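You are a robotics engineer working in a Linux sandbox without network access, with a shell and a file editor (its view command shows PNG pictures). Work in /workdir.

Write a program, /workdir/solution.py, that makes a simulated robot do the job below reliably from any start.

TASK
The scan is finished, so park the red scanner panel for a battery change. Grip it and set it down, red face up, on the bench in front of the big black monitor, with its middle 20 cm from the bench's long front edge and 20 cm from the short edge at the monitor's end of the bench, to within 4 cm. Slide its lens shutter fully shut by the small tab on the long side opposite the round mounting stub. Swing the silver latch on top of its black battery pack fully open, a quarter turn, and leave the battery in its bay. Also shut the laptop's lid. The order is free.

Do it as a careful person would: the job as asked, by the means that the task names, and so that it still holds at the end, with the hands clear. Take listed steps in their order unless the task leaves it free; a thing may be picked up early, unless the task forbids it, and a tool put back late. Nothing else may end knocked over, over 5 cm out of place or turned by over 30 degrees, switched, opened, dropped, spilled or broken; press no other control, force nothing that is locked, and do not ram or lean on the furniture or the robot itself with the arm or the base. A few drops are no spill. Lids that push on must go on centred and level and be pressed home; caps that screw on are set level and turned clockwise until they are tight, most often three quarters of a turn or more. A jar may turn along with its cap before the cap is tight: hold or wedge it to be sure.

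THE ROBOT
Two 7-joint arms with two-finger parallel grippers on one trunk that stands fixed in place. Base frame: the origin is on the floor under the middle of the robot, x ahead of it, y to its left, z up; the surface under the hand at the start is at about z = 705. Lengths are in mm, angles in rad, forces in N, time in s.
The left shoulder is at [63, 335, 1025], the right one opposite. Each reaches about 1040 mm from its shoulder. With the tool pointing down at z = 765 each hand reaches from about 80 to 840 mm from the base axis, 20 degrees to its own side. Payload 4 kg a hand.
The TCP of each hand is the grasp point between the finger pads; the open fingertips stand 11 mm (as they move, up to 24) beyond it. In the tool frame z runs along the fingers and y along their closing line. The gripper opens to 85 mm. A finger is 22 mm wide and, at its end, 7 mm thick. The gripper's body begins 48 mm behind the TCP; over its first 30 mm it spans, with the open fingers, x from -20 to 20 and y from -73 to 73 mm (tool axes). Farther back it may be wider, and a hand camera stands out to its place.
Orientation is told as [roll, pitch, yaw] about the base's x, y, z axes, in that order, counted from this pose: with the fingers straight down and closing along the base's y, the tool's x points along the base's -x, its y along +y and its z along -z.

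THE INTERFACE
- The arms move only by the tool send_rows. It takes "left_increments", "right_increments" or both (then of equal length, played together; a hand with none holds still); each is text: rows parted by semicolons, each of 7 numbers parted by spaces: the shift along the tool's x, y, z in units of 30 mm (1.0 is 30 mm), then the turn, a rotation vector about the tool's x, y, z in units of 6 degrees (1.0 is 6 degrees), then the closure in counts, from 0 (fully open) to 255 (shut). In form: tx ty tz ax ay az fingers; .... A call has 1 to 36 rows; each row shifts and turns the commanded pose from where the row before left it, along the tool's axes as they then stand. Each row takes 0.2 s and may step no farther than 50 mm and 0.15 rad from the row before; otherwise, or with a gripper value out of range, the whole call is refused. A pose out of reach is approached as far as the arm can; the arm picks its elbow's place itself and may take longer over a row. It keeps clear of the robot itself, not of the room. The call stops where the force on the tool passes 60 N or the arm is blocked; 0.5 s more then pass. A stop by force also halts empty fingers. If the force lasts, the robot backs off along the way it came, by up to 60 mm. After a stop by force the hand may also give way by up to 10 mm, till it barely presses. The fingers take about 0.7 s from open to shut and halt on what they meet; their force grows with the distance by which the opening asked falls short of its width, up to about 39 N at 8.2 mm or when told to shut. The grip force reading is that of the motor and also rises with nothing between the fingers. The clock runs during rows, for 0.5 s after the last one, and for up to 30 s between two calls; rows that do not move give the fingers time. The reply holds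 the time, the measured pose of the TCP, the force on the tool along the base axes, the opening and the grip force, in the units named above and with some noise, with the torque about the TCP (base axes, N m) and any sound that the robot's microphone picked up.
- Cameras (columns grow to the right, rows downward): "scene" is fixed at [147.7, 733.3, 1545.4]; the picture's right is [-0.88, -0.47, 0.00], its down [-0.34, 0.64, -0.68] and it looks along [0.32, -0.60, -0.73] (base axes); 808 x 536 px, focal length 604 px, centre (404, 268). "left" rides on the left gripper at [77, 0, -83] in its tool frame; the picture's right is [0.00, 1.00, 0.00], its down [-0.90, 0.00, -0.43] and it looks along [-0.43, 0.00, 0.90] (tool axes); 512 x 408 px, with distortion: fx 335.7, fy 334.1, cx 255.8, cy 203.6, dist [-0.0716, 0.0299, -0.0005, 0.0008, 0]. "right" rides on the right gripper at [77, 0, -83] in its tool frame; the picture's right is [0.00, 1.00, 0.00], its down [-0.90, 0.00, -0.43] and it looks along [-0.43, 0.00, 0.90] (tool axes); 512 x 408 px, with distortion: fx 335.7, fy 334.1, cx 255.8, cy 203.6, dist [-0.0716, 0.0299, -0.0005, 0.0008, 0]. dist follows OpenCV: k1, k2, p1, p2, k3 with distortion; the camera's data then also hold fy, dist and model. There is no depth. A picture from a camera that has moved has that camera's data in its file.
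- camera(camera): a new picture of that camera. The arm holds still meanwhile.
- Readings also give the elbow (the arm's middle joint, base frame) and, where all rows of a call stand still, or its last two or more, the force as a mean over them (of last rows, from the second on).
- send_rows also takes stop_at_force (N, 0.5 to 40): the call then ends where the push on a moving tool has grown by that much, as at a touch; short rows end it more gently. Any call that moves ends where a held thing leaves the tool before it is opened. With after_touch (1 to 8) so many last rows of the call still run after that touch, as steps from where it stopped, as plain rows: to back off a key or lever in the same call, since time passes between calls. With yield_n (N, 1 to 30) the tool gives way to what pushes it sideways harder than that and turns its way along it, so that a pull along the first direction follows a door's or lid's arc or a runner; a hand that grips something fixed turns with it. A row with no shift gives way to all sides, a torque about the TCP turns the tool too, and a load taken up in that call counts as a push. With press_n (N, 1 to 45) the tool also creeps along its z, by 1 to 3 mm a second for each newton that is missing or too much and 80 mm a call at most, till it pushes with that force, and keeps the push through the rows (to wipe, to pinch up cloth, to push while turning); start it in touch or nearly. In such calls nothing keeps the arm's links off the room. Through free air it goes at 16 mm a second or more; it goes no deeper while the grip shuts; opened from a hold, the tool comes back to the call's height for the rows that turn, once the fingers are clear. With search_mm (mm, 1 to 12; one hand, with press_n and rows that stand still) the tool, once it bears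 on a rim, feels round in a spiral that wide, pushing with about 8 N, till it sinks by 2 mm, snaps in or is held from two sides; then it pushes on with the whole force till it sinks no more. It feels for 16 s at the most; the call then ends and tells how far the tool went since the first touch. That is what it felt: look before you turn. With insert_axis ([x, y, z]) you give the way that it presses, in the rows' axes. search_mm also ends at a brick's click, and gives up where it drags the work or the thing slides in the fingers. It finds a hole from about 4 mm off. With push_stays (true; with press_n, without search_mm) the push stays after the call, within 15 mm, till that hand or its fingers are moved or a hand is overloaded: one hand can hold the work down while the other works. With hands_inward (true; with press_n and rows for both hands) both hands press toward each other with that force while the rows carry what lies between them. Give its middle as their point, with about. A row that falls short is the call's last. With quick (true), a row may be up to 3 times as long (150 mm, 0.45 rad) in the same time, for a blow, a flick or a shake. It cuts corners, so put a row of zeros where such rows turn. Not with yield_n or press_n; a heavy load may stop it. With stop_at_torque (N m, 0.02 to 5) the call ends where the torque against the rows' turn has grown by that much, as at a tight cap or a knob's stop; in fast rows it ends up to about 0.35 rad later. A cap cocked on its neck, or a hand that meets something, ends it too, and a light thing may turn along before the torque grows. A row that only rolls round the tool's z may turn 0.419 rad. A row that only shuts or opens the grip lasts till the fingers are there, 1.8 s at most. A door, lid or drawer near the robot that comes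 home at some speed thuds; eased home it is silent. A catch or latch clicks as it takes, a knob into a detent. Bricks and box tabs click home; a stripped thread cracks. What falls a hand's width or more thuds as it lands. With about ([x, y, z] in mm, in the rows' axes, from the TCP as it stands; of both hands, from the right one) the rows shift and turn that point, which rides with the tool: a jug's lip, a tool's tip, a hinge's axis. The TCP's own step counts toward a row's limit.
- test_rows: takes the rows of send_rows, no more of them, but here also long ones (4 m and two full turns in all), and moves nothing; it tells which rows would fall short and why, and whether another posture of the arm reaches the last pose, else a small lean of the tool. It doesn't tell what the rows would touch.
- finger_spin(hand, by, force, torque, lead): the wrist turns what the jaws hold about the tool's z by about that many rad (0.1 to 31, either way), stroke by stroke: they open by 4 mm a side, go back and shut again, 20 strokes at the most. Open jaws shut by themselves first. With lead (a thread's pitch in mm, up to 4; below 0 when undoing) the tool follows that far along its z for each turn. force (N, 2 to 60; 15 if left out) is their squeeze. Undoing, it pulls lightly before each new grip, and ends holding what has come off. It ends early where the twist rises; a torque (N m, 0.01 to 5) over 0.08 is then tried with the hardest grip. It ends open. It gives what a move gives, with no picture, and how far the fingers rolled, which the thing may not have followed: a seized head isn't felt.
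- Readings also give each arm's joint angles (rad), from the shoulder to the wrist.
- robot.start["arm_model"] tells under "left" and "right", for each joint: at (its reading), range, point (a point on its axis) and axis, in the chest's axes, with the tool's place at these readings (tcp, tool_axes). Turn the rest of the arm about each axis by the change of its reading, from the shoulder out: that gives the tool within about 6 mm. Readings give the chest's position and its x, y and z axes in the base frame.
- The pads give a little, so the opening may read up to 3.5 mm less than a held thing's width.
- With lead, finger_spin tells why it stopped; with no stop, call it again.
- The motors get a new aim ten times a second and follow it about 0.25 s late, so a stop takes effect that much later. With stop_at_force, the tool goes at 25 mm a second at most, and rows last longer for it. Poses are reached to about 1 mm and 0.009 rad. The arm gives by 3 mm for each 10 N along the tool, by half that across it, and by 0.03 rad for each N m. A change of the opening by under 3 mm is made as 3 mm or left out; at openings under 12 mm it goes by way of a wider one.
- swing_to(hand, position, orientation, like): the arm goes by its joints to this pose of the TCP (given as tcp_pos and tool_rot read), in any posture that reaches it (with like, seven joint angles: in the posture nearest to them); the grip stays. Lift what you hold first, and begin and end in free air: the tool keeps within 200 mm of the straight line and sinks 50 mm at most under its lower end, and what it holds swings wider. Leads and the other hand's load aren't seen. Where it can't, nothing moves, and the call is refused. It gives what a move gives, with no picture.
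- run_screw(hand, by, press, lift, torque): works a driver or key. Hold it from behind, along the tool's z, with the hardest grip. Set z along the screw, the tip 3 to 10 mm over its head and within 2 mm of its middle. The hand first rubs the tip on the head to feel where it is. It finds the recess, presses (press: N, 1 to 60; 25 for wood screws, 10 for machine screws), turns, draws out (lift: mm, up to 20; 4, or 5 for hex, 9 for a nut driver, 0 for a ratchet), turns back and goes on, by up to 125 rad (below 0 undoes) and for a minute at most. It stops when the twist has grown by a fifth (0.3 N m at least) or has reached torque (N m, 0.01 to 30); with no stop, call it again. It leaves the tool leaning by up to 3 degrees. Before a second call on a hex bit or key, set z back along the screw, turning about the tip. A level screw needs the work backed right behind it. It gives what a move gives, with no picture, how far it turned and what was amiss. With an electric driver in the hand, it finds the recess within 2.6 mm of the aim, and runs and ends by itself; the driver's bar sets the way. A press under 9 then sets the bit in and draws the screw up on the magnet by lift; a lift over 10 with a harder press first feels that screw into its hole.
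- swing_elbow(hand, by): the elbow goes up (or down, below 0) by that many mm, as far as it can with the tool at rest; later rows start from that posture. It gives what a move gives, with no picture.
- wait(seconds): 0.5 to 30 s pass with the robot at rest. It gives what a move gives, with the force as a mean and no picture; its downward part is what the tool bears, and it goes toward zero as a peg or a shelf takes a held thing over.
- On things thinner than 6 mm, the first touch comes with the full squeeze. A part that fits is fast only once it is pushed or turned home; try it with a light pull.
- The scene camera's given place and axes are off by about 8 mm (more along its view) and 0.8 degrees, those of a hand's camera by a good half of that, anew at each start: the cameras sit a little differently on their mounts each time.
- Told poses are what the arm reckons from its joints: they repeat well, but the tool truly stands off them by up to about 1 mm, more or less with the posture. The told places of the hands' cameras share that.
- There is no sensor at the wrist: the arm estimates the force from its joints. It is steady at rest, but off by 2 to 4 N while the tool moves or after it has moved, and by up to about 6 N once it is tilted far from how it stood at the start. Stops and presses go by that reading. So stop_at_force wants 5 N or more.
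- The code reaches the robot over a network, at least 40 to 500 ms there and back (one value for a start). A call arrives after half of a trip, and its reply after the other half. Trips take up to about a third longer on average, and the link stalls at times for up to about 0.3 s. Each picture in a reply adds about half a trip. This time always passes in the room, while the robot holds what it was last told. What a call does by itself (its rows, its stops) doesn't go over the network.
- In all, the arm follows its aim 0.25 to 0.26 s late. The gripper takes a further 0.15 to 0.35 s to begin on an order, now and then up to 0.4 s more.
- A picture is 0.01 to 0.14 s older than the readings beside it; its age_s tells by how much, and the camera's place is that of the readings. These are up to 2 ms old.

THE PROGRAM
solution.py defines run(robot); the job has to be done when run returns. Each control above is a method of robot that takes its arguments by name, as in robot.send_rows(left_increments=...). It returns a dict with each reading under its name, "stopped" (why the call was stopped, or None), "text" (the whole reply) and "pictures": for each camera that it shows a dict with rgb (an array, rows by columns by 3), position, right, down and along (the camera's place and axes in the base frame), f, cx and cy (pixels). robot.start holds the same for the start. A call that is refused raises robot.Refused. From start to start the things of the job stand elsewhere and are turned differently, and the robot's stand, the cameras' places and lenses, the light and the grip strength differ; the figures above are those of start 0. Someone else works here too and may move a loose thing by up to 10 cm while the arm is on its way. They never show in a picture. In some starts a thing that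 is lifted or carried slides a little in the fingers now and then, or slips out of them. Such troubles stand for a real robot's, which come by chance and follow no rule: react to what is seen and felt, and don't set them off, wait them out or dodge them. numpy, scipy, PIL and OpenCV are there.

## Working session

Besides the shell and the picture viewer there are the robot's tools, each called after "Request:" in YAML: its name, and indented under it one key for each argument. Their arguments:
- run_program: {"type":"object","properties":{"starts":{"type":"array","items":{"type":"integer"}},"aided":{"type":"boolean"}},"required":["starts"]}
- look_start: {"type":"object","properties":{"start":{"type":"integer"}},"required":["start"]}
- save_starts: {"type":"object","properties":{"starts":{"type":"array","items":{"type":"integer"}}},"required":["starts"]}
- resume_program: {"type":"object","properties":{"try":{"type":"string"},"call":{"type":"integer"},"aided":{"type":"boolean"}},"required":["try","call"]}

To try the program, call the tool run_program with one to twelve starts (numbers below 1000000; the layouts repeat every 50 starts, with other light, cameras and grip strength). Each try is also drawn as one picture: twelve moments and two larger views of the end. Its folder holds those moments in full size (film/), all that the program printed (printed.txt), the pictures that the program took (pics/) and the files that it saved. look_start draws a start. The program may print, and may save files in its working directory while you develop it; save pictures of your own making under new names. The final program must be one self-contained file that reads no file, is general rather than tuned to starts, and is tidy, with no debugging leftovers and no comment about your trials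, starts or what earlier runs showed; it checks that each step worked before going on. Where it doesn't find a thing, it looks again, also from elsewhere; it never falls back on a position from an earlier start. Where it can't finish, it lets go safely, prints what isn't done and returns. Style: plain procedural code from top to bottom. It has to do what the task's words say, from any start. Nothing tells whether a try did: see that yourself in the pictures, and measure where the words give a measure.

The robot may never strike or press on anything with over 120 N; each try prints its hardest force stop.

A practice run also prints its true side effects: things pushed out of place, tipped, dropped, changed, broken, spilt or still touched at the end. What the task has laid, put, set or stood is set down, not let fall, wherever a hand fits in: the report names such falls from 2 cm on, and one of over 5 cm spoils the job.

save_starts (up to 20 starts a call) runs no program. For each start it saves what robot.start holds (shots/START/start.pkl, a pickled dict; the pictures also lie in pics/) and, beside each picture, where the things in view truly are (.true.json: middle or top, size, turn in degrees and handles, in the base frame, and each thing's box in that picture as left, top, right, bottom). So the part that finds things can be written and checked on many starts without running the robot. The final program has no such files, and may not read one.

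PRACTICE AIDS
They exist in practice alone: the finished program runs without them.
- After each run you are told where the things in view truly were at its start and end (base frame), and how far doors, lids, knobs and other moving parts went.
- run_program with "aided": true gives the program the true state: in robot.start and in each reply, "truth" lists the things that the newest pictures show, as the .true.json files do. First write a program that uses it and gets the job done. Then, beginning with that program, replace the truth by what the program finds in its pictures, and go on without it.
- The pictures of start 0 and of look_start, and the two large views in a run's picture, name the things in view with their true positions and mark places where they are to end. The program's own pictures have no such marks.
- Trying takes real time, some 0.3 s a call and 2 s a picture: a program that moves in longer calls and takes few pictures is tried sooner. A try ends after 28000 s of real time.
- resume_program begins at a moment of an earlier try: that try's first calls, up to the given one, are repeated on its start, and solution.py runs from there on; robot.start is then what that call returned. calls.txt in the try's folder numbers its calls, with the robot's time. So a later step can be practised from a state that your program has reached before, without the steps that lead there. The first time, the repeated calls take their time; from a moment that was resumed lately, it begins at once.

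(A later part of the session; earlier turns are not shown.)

View /tmp/a.png

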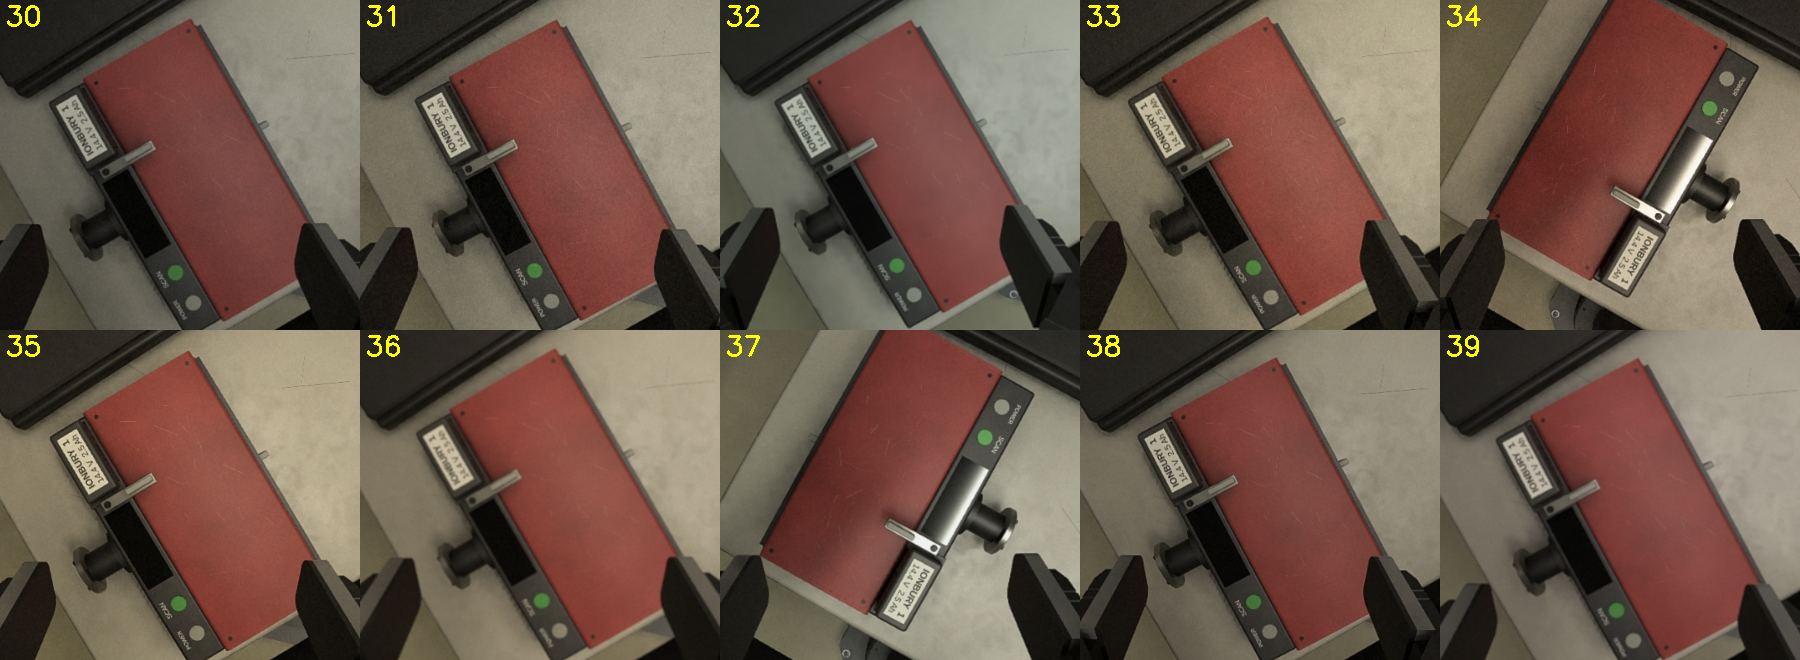

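Request:
run_program:
  starts: [40,41,42,43,44,45,46,47,48,49]

```text
start 40: the program ran to its end; ended at 230 s after 88 calls; force stops 0; side effects: none; picture: runs/017_start40/film.png
truly, at the start (base frame, mm): red scanner panel middle [323.0, -228.0, 755.0], turned -13.0 degrees; bench space in front of the monitor top [420.0, 280.0, 705.0], turned -90.0 degrees; lens shutter middle [450.0, -235.0, 742.0], slid to 34.0 (shut 0.0, open 34.0); battery latch middle [298.0, -135.0, 811.0], turned to 0.0 degrees (shut 0.0, open 90.0); laptop lid middle [870.0, 194.0, 877.0], turned to 75.0 degrees (shut 0.0, open 110.0); battery pack middle [303.0, -115.0, 789.0], turned -13.0 degrees; scanner scan key middle [267.0, -299.0, 775.0], slid to -0.0 (shut 0.0, open 2.0); scanner power key middle [258.0, -338.0, 775.0], slid to -0.0 (shut 0.0, open 2.0)
truly, at the end (base frame, mm): red scanner panel middle [416.0, 278.0, 755.0], turned -90.0 degrees; lens shutter middle [402.0, 153.0, 742.0], slid to 0.0 (shut 0.0, open 34.0); battery latch middle [468.0, 290.0, 811.0], turned to 90.0 degrees (shut 0.0, open 90.0); laptop lid middle [767.0, 189.0, 747.0], turned to -0.0 degrees (shut 0.0, open 110.0)
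truly, parts that move: lens shutter slides from 0 (shut) to 34 (open) mm: 34 at the start, -0 to 34 on the way, 0 at the end; battery latch turns from 0 (shut) to 90 (open) degrees: 0 at the start, 0 to 90 on the way, 90 at the end; laptop lid turns from 0 (shut) to 110 (open) degrees: 75 at the start, -0 to 75 on the way, -0 at the end; scanner scan key slides from 0 (shut) to 2 (open) mm: -0 at the start, -0 to -0 on the way, -0 at the end; scanner power key slides from 0 (shut) to 2 (open) mm: -0 at the start, -0 to -0 on the way, -0 at the end; laptop space key slides from 0 (shut) to 2 (open) mm: -0 at the start, -0 to -0 on the way, -0 at the end; laptop enter key slides from 0 (shut) to 2 (open) mm: -0 at the start, -0 to -0 on the way, -0 at the end; laptop escape key slides from 0 (shut) to 2 (open) mm: -0 at the start, -0 to -0 on the way, -0 at the end
All done.

start 41: the program ran to its end; ended at 272 s after 107 calls; force stops 0; side effects: none; picture: runs/017_start41/film.png
truly, at the start (base frame, mm): red scanner panel middle [417.0, -254.0, 755.0], turned -99.0 degrees; bench space in front of the monitor top [420.0, 280.0, 705.0], turned -90.0 degrees; lens shutter middle [417.0, -381.0, 742.0], slid to 34.0 (shut 0.0, open 34.0); battery latch middle [508.0, -224.0, 811.0], turned to 0.0 degrees (shut 0.0, open 90.0); laptop lid middle [870.0, 193.0, 877.0], turned to 75.0 degrees (shut 0.0, open 110.0); scanner scan key middle [342.0, -202.0, 775.0], slid to -0.0 (shut 0.0, open 2.0); scanner power key middle [303.0, -195.0, 775.0], slid to -0.0 (shut 0.0, open 2.0); battery pack middle [527.0, -227.0, 789.0], turned -99.0 degrees
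truly, at the end (base frame, mm): red scanner panel middle [413.0, 277.0, 755.0], turned -90.0 degrees; lens shutter middle [399.0, 151.0, 742.0], slid to 0.0 (shut 0.0, open 34.0); battery latch middle [466.0, 288.0, 811.0], turned to 90.0 degrees (shut 0.0, open 90.0); laptop lid middle [767.0, 189.0, 747.0], turned to -0.0 degrees (shut 0.0, open 110.0)
truly, parts that move: lens shutter slides from 0 (shut) to 34 (open) mm: 34 at the start, -0 to 34 on the way, 0 at the end; battery latch turns from 0 (shut) to 90 (open) degrees: 0 at the start, 0 to 90 on the way, 90 at the end; laptop lid turns from 0 (shut) to 110 (open) degrees: 75 at the start, -0 to 75 on the way, -0 at the end; scanner scan key slides from 0 (shut) to 2 (open) mm: -0 at the start, -0 to -0 on the way, -0 at the end; scanner power key slides from 0 (shut) to 2 (open) mm: -0 at the start, -0 to -0 on the way, -0 at the end; laptop space key slides from 0 (shut) to 2 (open) mm: -0 at the start, -0 to -0 on the way, -0 at the end; laptop enter key slides from 0 (shut) to 2 (open) mm: -0 at the start, -0 to -0 on the way, -0 at the end; laptop escape key slides from 0 (shut) to 2 (open) mm: -0 at the start, -0 to -0 on the way, -0 at the end
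All done.

start 42: the program ran to its end; ended at 293 s after 109 calls; force stops 0; side effects: none; picture: runs/017_start42/film.png
truly, at the start (base frame, mm): red scanner panel middle [393.0, -316.0, 755.0], turned -166.0 degrees; bench space in front of the monitor top [420.0, 280.0, 705.0], turned -90.0 degrees; lens shutter middle [277.0, -367.0, 742.0], slid to 34.0 (shut 0.0, open 34.0); battery latch middle [458.0, -387.0, 811.0], turned to 0.0 degrees (shut 0.0, open 90.0); laptop lid middle [870.0, 193.0, 877.0], turned to 75.0 degrees (shut 0.0, open 110.0); scanner scan key middle [411.0, -226.0, 775.0], slid to -0.0 (shut 0.0, open 2.0); scanner power key middle [401.0, -188.0, 775.0], slid to -0.0 (shut 0.0, open 2.0); battery pack middle [463.0, -406.0, 789.0], turned -166.0 degrees
truly, at the end (base frame, mm): red scanner panel middle [418.0, 271.0, 755.0], turned -90.0 degrees; lens shutter middle [403.0, 146.0, 742.0], slid to 0.0 (shut 0.0, open 34.0); battery latch middle [470.0, 283.0, 811.0], turned to 90.0 degrees (shut 0.0, open 90.0); laptop lid middle [767.0, 189.0, 747.0], turned to -0.0 degrees (shut 0.0, open 110.0)
truly, parts that move: lens shutter slides from 0 (shut) to 34 (open) mm: 34 at the start, -0 to 34 on the way, 0 at the end; battery latch turns from 0 (shut) to 90 (open) degrees: 0 at the start, 0 to 90 on the way, 90 at the end; laptop lid turns from 0 (shut) to 110 (open) degrees: 75 at the start, -0 to 75 on the way, -0 at the end; scanner scan key slides from 0 (shut) to 2 (open) mm: -0 at the start, -0 to -0 on the way, -0 at the end; scanner power key slides from 0 (shut) to 2 (open) mm: -0 at the start, -0 to -0 on the way, -0 at the end; laptop space key slides from 0 (shut) to 2 (open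) mm: -0 at the start, -0 to -0 on the way, -0 at the end; laptop enter key slides from 0 (shut) to 2 (open) mm: -0 at the start, -0 to -0 on the way, -0 at the end; laptop escape key slides from 0 (shut) to 2 (open) mm: -0 at the start, -0 to -0 on the way, -0 at the end
All done.

start 43: the program ran to its end; ended at 312 s after 109 calls; force stops 0; side effects: none; picture: runs/017_start43/film.png
truly, at the start (base frame, mm): red scanner panel middle [357.0, -232.0, 755.0], turned 98.0 degrees; bench space in front of the monitor top [420.0, 230.0, 705.0], turned -90.0 degrees; lens shutter middle [319.0, -111.0, 742.0], slid to 34.0 (shut 0.0, open 34.0); battery latch middle [279.0, -288.0, 811.0], turned to 0.0 degrees (shut 0.0, open 90.0); laptop lid middle [870.0, 144.0, 877.0], turned to 75.0 degrees (shut 0.0, open 110.0); battery pack middle [259.0, -291.0, 789.0], turned 98.0 degrees; scanner scan key middle [444.0, -260.0, 775.0], slid to -0.0 (shut 0.0, open 2.0)
truly, at the end (base frame, mm): red scanner panel middle [416.0, 197.0, 755.0], turned 90.0 degrees; lens shutter middle [428.0, 323.0, 742.0], slid to 0.0 (shut 0.0, open 34.0); battery latch middle [363.0, 184.0, 811.0], turned to 90.0 degrees (shut 0.0, open 90.0); laptop lid middle [767.0, 139.0, 747.0], turned to -0.0 degrees (shut 0.0, open 110.0)
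truly, parts that move: lens shutter slides from 0 (shut) to 34 (open) mm: 34 at the start, -0 to 34 on the way, 0 at the end; battery latch turns from 0 (shut) to 90 (open) degrees: 0 at the start, 0 to 90 on the way, 90 at the end; laptop lid turns from 0 (shut) to 110 (open) degrees: 75 at the start, -0 to 75 on the way, -0 at the end; scanner scan key slides from 0 (shut) to 2 (open) mm: -0 at the start, -0 to -0 on the way, -0 at the end; laptop space key slides from 0 (shut) to 2 (open) mm: -0 at the start, -0 to -0 on the way, -0 at the end; laptop enter key slides from 0 (shut) to 2 (open) mm: -0 at the start, -0 to -0 on the way, -0 at the end; laptop escape key slides from 0 (shut) to 2 (open) mm: -0 at the start, -0 to -0 on the way, -0 at the end; laptop power key slides from 0 (shut) to 2 (open) mm: -0 at the start, -0 to -0 on the way, -0 at the end
All done.

start 44: the program ran to its end; ended at 286 s after 109 calls; force stops 0; side effects: none; picture: runs/017_start44/film.png
truly, at the start (base frame, mm): red scanner panel middle [379.0, -121.0, 755.0], turned 177.0 degrees; bench space in front of the monitor top [420.0, 280.0, 705.0], turned -90.0 degrees; lens shutter middle [253.0, -137.0, 742.0], slid to 34.0 (shut 0.0, open 34.0); battery latch middle [420.0, -208.0, 811.0], turned to 0.0 degrees (shut 0.0, open 90.0); laptop lid middle [870.0, 193.0, 877.0], turned to 75.0 degrees (shut 0.0, open 110.0); battery pack middle [419.0, -228.0, 789.0], turned 177.0 degrees; scanner scan key middle [423.0, -41.0, 775.0], slid to -0.0 (shut 0.0, open 2.0); scanner power key middle [424.0, -1.0, 775.0], slid to -0.0 (shut 0.0, open 2.0)
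truly, at the end (base frame, mm): red scanner panel middle [419.0, 249.0, 755.0], turned 90.0 degrees; lens shutter middle [432.0, 375.0, 742.0], slid to -0.0 (shut 0.0, open 34.0); battery latch middle [367.0, 237.0, 811.0], turned to 90.0 degrees (shut 0.0, open 90.0); laptop lid middle [767.0, 189.0, 747.0], turned to -0.0 degrees (shut 0.0, open 110.0)
truly, parts that move: lens shutter slides from 0 (shut) to 34 (open) mm: 34 at the start, -0 to 34 on the way, -0 at the end; battery latch turns from 0 (shut) to 90 (open) degrees: 0 at the start, 0 to 90 on the way, 90 at the end; laptop lid turns from 0 (shut) to 110 (open) degrees: 75 at the start, -0 to 75 on the way, -0 at the end; scanner scan key slides from 0 (shut) to 2 (open) mm: -0 at the start, -0 to -0 on the way, -0 at the end; scanner power key slides from 0 (shut) to 2 (open) mm: -0 at the start, -0 to -0 on the way, -0 at the end; laptop space key slides from 0 (shut) to 2 (open) mm: -0 at the start, -0 to -0 on the way, -0 at the end; laptop enter key slides from 0 (shut) to 2 (open) mm: -0 at the start, -0 to -0 on the way, -0 at the end; laptop escape key slides from 0 (shut) to 2 (open) mm: -0 at the start, -0 to -0 on the way, -0 at the end
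All done.

start 45: the program ran to its end; ended at 299 s after 125 calls; force stops 0; side effects: none; picture: runs/017_start45/film.png
truly, at the start (base frame, mm): red scanner panel middle [477.0, -429.0, 755.0], turned -169.0 degrees; bench space in front of the monitor top [420.0, 230.0, 705.0], turned -90.0 degrees; lens shutter middle [358.0, -474.0, 742.0], slid to 34.0 (shut 0.0, open 34.0); battery latch middle [537.0, -504.0, 811.0], turned to 0.0 degrees (shut 0.0, open 90.0); laptop lid middle [870.0, 143.0, 877.0], turned to 75.0 degrees (shut 0.0, open 110.0); battery pack middle [541.0, -524.0, 789.0], turned -169.0 degrees; scanner scan key middle [500.0, -341.0, 775.0], slid to -0.0 (shut 0.0, open 2.0)
truly, at the end (base frame, mm): red scanner panel middle [410.0, 225.0, 755.0], turned -89.0 degrees; lens shutter middle [399.0, 99.0, 742.0], slid to 0.0 (shut 0.0, open 34.0); battery latch middle [462.0, 238.0, 811.0], turned to 90.0 degrees (shut 0.0, open 90.0); laptop lid middle [767.0, 139.0, 747.0], turned to -0.0 degrees (shut 0.0, open 110.0)
truly, parts that move: lens shutter slides from 0 (shut) to 34 (open) mm: 34 at the start, -0 to 34 on the way, 0 at the end; battery latch turns from 0 (shut) to 90 (open) degrees: 0 at the start, 0 to 90 on the way, 90 at the end; laptop lid turns from 0 (shut) to 110 (open) degrees: 75 at the start, -0 to 75 on the way, -0 at the end; scanner scan key slides from 0 (shut) to 2 (open) mm: -0 at the start, -0 to -0 on the way, -0 at the end; laptop space key slides from 0 (shut) to 2 (open) mm: -0 at the start, -0 to -0 on the way, -0 at the end; laptop enter key slides from 0 (shut) to 2 (open) mm: -0 at the start, -0 to -0 on the way, -0 at the end; laptop escape key slides from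 0 (shut) to 2 (open) mm: -0 at the start, -0 to -0 on the way, -0 at the end; laptop power key slides from 0 (shut) to 2 (open) mm: -0 at the start, -0 to -0 on the way, -0 at the end
park_panel: the panel does not hang in the fingers
All done.

start 46: the program ran to its end; ended at 273 s after 109 calls; force stops 0; side effects: none; picture: runs/017_start46/film.png
truly, at the start (base frame, mm): red scanner panel middle [381.0, -231.0, 755.0], turned 82.0 degrees; bench space in front of the monitor top [420.0, 280.0, 705.0], turned -90.0 degrees; lens shutter middle [378.0, -104.0, 742.0], slid to 34.0 (shut 0.0, open 34.0); battery latch middle [291.0, -264.0, 811.0], turned to 0.0 degrees (shut 0.0, open 90.0); laptop lid middle [870.0, 193.0, 877.0], turned to 75.0 degrees (shut 0.0, open 110.0)
truly, at the end (base frame, mm): red scanner panel middle [412.0, 244.0, 755.0], turned 89.0 degrees; lens shutter middle [427.0, 370.0, 742.0], slid to 0.0 (shut 0.0, open 34.0); battery latch middle [359.0, 233.0, 811.0], turned to 90.0 degrees (shut 0.0, open 90.0); laptop lid middle [767.0, 189.0, 747.0], turned to -0.0 degrees (shut 0.0, open 110.0)
truly, parts that move: lens shutter slides from 0 (shut) to 34 (open) mm: 34 at the start, -0 to 34 on the way, 0 at the end; battery latch turns from 0 (shut) to 90 (open) degrees: 0 at the start, 0 to 90 on the way, 90 at the end; laptop lid turns from 0 (shut) to 110 (open) degrees: 75 at the start, -0 to 75 on the way, -0 at the end; laptop space key slides from 0 (shut) to 2 (open) mm: -0 at the start, -0 to -0 on the way, -0 at the end; laptop enter key slides from 0 (shut) to 2 (open) mm: -0 at the start, -0 to -0 on the way, -0 at the end; laptop escape key slides from 0 (shut) to 2 (open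) mm: -0 at the start, -0 to -0 on the way, -0 at the end; laptop power key slides from 0 (shut) to 2 (open) mm: -0 at the start, -0 to -0 on the way, -0 at the end; monitor power key slides from 0 (shut) to 2 (open) mm: -0 at the start, -0 to -0 on the way, -0 at the end
All done.

start 47: the program ran to its end; ended at 272 s after 109 calls; force stops 0; side effects: none; picture: runs/017_start47/film.png
truly, at the start (base frame, mm): red scanner panel middle [448.0, -328.0, 755.0], turned 167.0 degrees; bench space in front of the monitor top [470.0, 280.0, 705.0], turned -90.0 degrees; lens shutter middle [321.0, -319.0, 742.0], slid to 34.0 (shut 0.0, open 34.0); battery latch middle [472.0, -420.0, 811.0], turned to 0.0 degrees (shut 0.0, open 90.0); laptop lid middle [920.0, 194.0, 877.0], turned to 75.0 degrees (shut 0.0, open 110.0); scanner scan key middle [505.0, -257.0, 775.0], slid to -0.0 (shut 0.0, open 2.0); scanner power key middle [514.0, -218.0, 775.0], slid to -0.0 (shut 0.0, open 2.0); battery pack middle [467.0, -440.0, 789.0], turned 167.0 degrees
truly, at the end (base frame, mm): red scanner panel middle [465.0, 246.0, 755.0], turned 90.0 degrees; lens shutter middle [477.0, 372.0, 742.0], slid to 0.0 (shut 0.0, open 34.0); battery latch middle [412.0, 234.0, 811.0], turned to 90.0 degrees (shut 0.0, open 90.0); laptop lid middle [817.0, 189.0, 747.0], turned to -0.0 degrees (shut 0.0, open 110.0)
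truly, parts that move: lens shutter slides from 0 (shut) to 34 (open) mm: 34 at the start, -0 to 34 on the way, 0 at the end; battery latch turns from 0 (shut) to 90 (open) degrees: 0 at the start, 0 to 90 on the way, 90 at the end; laptop lid turns from 0 (shut) to 110 (open) degrees: 75 at the start, -0 to 75 on the way, -0 at the end; scanner scan key slides from 0 (shut) to 2 (open) mm: -0 at the start, -0 to -0 on the way, -0 at the end; scanner power key slides from 0 (shut) to 2 (open) mm: -0 at the start, -0 to -0 on the way, -0 at the end; laptop space key slides from 0 (shut) to 2 (open) mm: -0 at the start, -0 to -0 on the way, -0 at the end; laptop enter key slides from 0 (shut) to 2 (open) mm: -0 at the start, -0 to -0 on the way, -0 at the end; laptop escape key slides from 0 (shut) to 2 (open) mm: -0 at the start, -0 to -0 on the way, -0 at the end
All done.

start 48: the program ran to its end; ended at 237 s after 88 calls; force stops 0; side effects: none; picture: runs/017_start48/film.png
truly, at the start (base frame, mm): red scanner panel middle [332.0, -97.0, 755.0], turned 8.0 degrees; bench space in front of the monitor top [420.0, 280.0, 705.0], turned -90.0 degrees; lens shutter middle [453.0, -59.0, 742.0], slid to 34.0 (shut 0.0, open 34.0); battery latch middle [276.0, -19.0, 811.0], turned to 0.0 degrees (shut 0.0, open 90.0); laptop lid middle [870.0, 194.0, 877.0], turned to 75.0 degrees (shut 0.0, open 110.0); battery pack middle [273.0, 1.0, 789.0], turned 8.0 degrees; scanner scan key middle [304.0, -184.0, 775.0], slid to -0.0 (shut 0.0, open 2.0); scanner power key middle [310.0, -223.0, 775.0], slid to -0.0 (shut 0.0, open 2.0)
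truly, at the end (base frame, mm): red scanner panel middle [417.0, 245.0, 755.0], turned 90.0 degrees; lens shutter middle [429.0, 370.0, 742.0], slid to 0.0 (shut 0.0, open 34.0); battery latch middle [364.0, 232.0, 811.0], turned to 90.0 degrees (shut 0.0, open 90.0); laptop lid middle [767.0, 189.0, 747.0], turned to -0.0 degrees (shut 0.0, open 110.0)
truly, parts that move: lens shutter slides from 0 (shut) to 34 (open) mm: 34 at the start, -0 to 34 on the way, 0 at the end; battery latch turns from 0 (shut) to 90 (open) degrees: 0 at the start, 0 to 90 on the way, 90 at the end; laptop lid turns from 0 (shut) to 110 (open) degrees: 75 at the start, -0 to 75 on the way, -0 at the end; scanner scan key slides from 0 (shut) to 2 (open) mm: -0 at the start, -0 to -0 on the way, -0 at the end; scanner power key slides from 0 (shut) to 2 (open) mm: -0 at the start, -0 to -0 on the way, -0 at the end; laptop space key slides from 0 (shut) to 2 (open) mm: -0 at the start, -0 to -0 on the way, -0 at the end; laptop enter key slides from 0 (shut) to 2 (open) mm: -0 at the start, -0 to -0 on the way, -0 at the end; laptop escape key slides from 0 (shut) to 2 (open) mm: -0 at the start, -0 to -0 on the way, -0 at the end
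All done.

start 49: the program ran to its end; ended at 311 s after 109 calls; force stops 0; side effects: none; picture: runs/017_start49/film.png
truly, at the start (base frame, mm): red scanner panel middle [419.0, -100.0, 755.0], turned 92.0 degrees; bench space in front of the monitor top [470.0, 280.0, 705.0], turned -90.0 degrees; lens shutter middle [394.0, 25.0, 742.0], slid to 34.0 (shut 0.0, open 34.0); battery latch middle [336.0, -147.0, 811.0], turned to 0.0 degrees (shut 0.0, open 90.0); laptop lid middle [920.0, 193.0, 877.0], turned to 75.0 degrees (shut 0.0, open 110.0); battery pack middle [316.0, -148.0, 789.0], turned 92.0 degrees; scanner scan key middle [502.0, -136.0, 775.0], slid to -0.0 (shut 0.0, open 2.0); scanner power key middle [542.0, -135.0, 775.0], slid to -0.0 (shut 0.0, open 2.0)
truly, at the end (base frame, mm): red scanner panel middle [463.0, 243.0, 755.0], turned 90.0 degrees; lens shutter middle [477.0, 369.0, 742.0], slid to 0.0 (shut 0.0, open 34.0); battery latch middle [411.0, 231.0, 811.0], turned to 90.0 degrees (shut 0.0, open 90.0); laptop lid middle [817.0, 189.0, 747.0], turned to -0.0 degrees (shut 0.0, open 110.0)
truly, parts that move: lens shutter slides from 0 (shut) to 34 (open) mm: 34 at the start, -0 to 34 on the way, 0 at the end; battery latch turns from 0 (shut) to 90 (open) degrees: 0 at the start, 0 to 90 on the way, 90 at the end; laptop lid turns from 0 (shut) to 110 (open) degrees: 75 at the start, -0 to 75 on the way, -0 at the end; scanner scan key slides from 0 (shut) to 2 (open) mm: -0 at the start, -0 to -0 on the way, -0 at the end; scanner power key slides from 0 (shut) to 2 (open) mm: -0 at the start, -0 to -0 on the way, -0 at the end; laptop space key slides from 0 (shut) to 2 (open) mm: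 -0 at the start, -0 to -0 on the way, -0 at the end; laptop enter key slides from 0 (shut) to 2 (open) mm: -0 at the start, -0 to -0 on the way, -0 at the end; laptop escape key slides from 0 (shut) to 2 (open) mm: -0 at the start, -0 to -0 on the way, -0 at the end
All done.
```

```bash
cd /workdir/runs; python3 - <<'EOF'
import glob,cv2,numpy as np
ims=[]
for d in sorted(glob.glob('017_*')):
    f=sorted(glob.glob(d+'/pics/*.png'))[-1]
    im=cv2.imread(f)[40:370,80:440].copy(); cv2.putText(im,d[-2:],(5,25),0,0.9,(0,255,255),2); ims.append(im)
cv2.imwrite('/tmp/a.png',np.vstack([np.hstack(ims[:5]),np.hstack(ims[5:])]))
EOF
cmp /workdir/solution.py 017_start49/solution.py && cmp /workdir/solution.py 016_start30/solution.py && echo same; grep -n "#" /workdir/solution.py | grep -v "# ------"; sed -n '/^def see_to/,$p' /workdir/solution.py
```

```text
same
23:# The robot.
28:LOADED_REACH = 580.0  # farther out, a shoulder cannot hold up both its arm and the panel
36:# The panel in its own frame: origin on the bench under its middle, x from the stub to the
37:# shutter, y from the keys to the battery.
43:PANEL_WEIGHT, PANEL_MOMENT = 20.5, 2.2  # N, and N m about the stub's neck
44:BALANCE = np.array([-57.0, 0.0, 0.0])  # where the weight of arm and panel together bears
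51:# The laptop in its own frame: origin on the bench under the hinge's middle, x to the rear.
936:    # The second round looks everything over, and mends what has changed meanwhile.
def see_to(robot, tries, step, *arguments):
    """Repeats a step until it gives a result; None if it never does."""
    for _ in range(tries):
        try:
            result = step(robot, *arguments)
            if result is not False:
                return result
        except (Trouble, robot.Refused) as trouble:
            print(f"{step.__name__}: {trouble}")
            for hand in SIDE:
                let_go(robot, hand)
    return None


def run(robot):
    readings.update(robot.start)
    for hand in SIDE:
        aims[hand] = tool_pose(hand)
        finger_pictures[hand].append(np.asarray(robot.start["pictures"][hand]["rgb"], np.float32).max(2))

    laptop = see_to(robot, 2, find_laptop)
    goal = None if laptop is None else see_to(robot, 2, find_goal, laptop)
    done = {"shutting the lid": laptop is not None and see_to(robot, 3, shut_lid, laptop)}

    # The second round looks everything over, and mends what has changed meanwhile.
    for tolerance in (15.0, 20.0):
        done["parking the panel"] = (goal is not None
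                                     and see_to(robot, 12, park_panel, goal, laptop, tolerance))
        done["shutting the shutter"] = see_to(robot, 5, shut_shutter)
        done["opening the latch"] = see_to(robot, 5, open_latch)

    for hand in SIDE:
        see_to(robot, 2, rest, hand)
    missing = [name for name, worked in done.items() if not worked]
    print("Not done: " + ", ".join(missing) if missing else "All done.")
```

View /tmp/a.png

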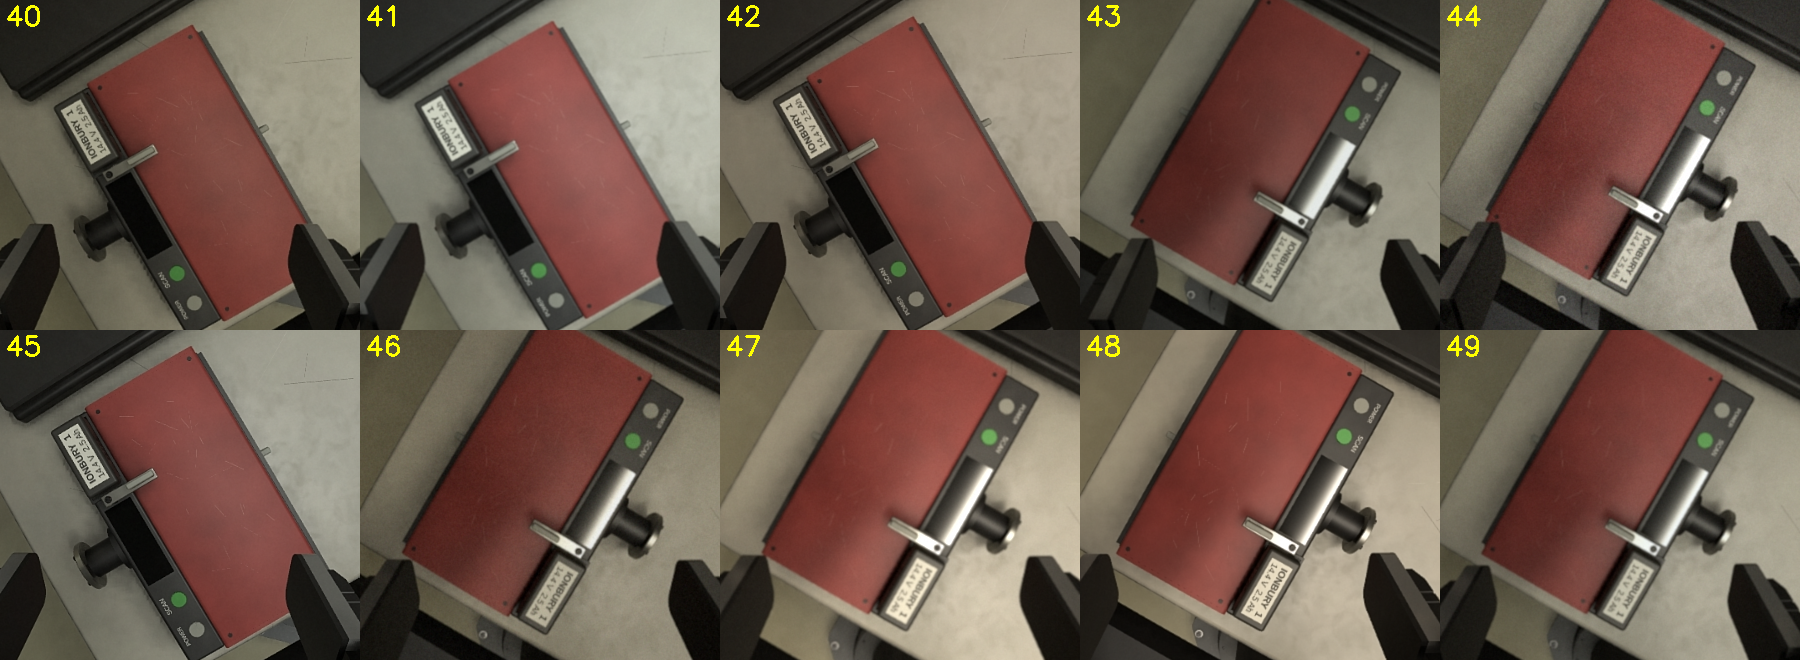

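View /workdir/runs/017_start45/film.png

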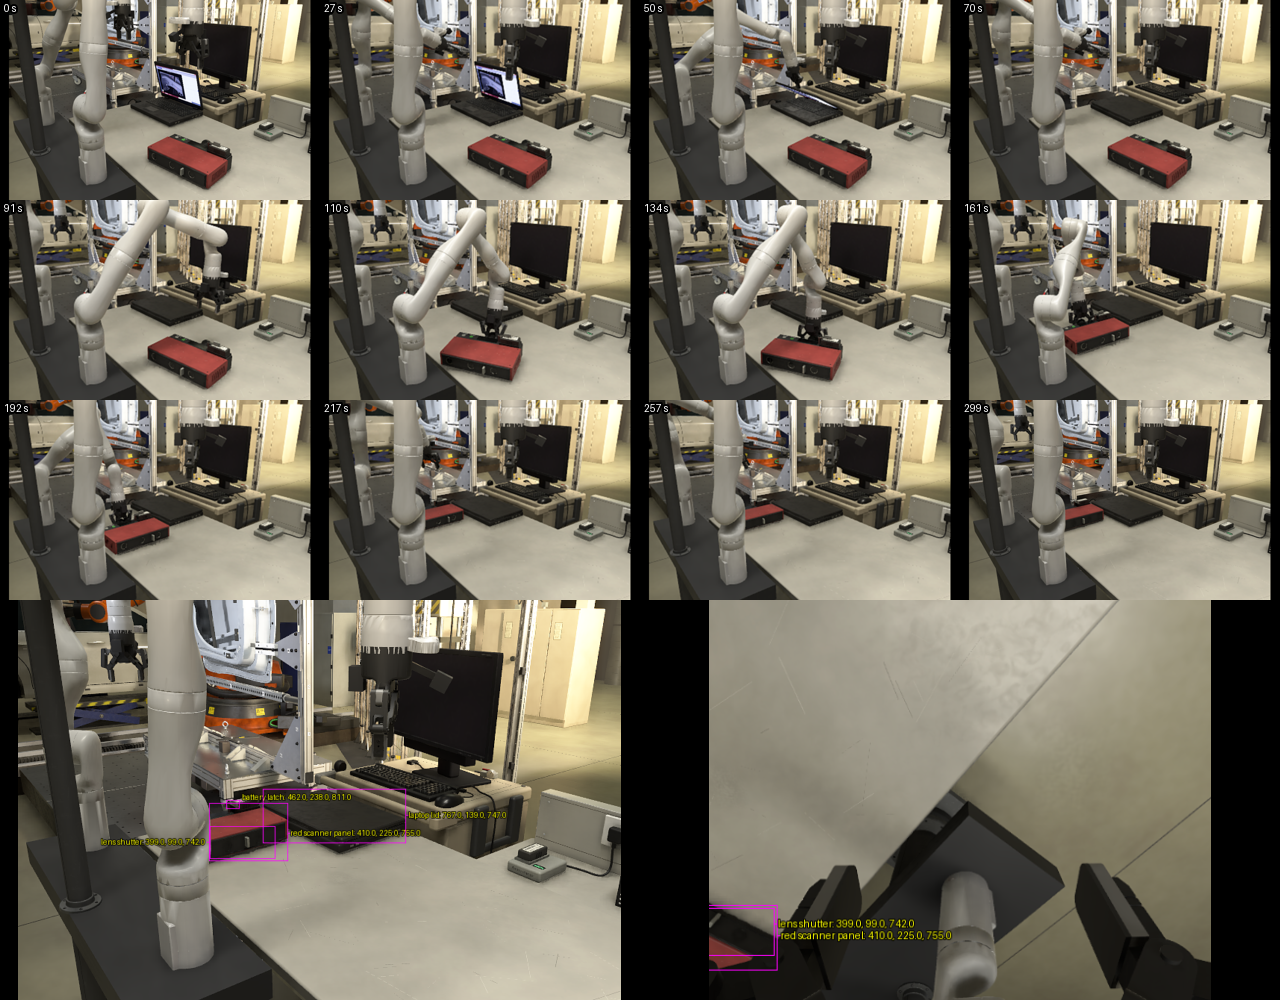

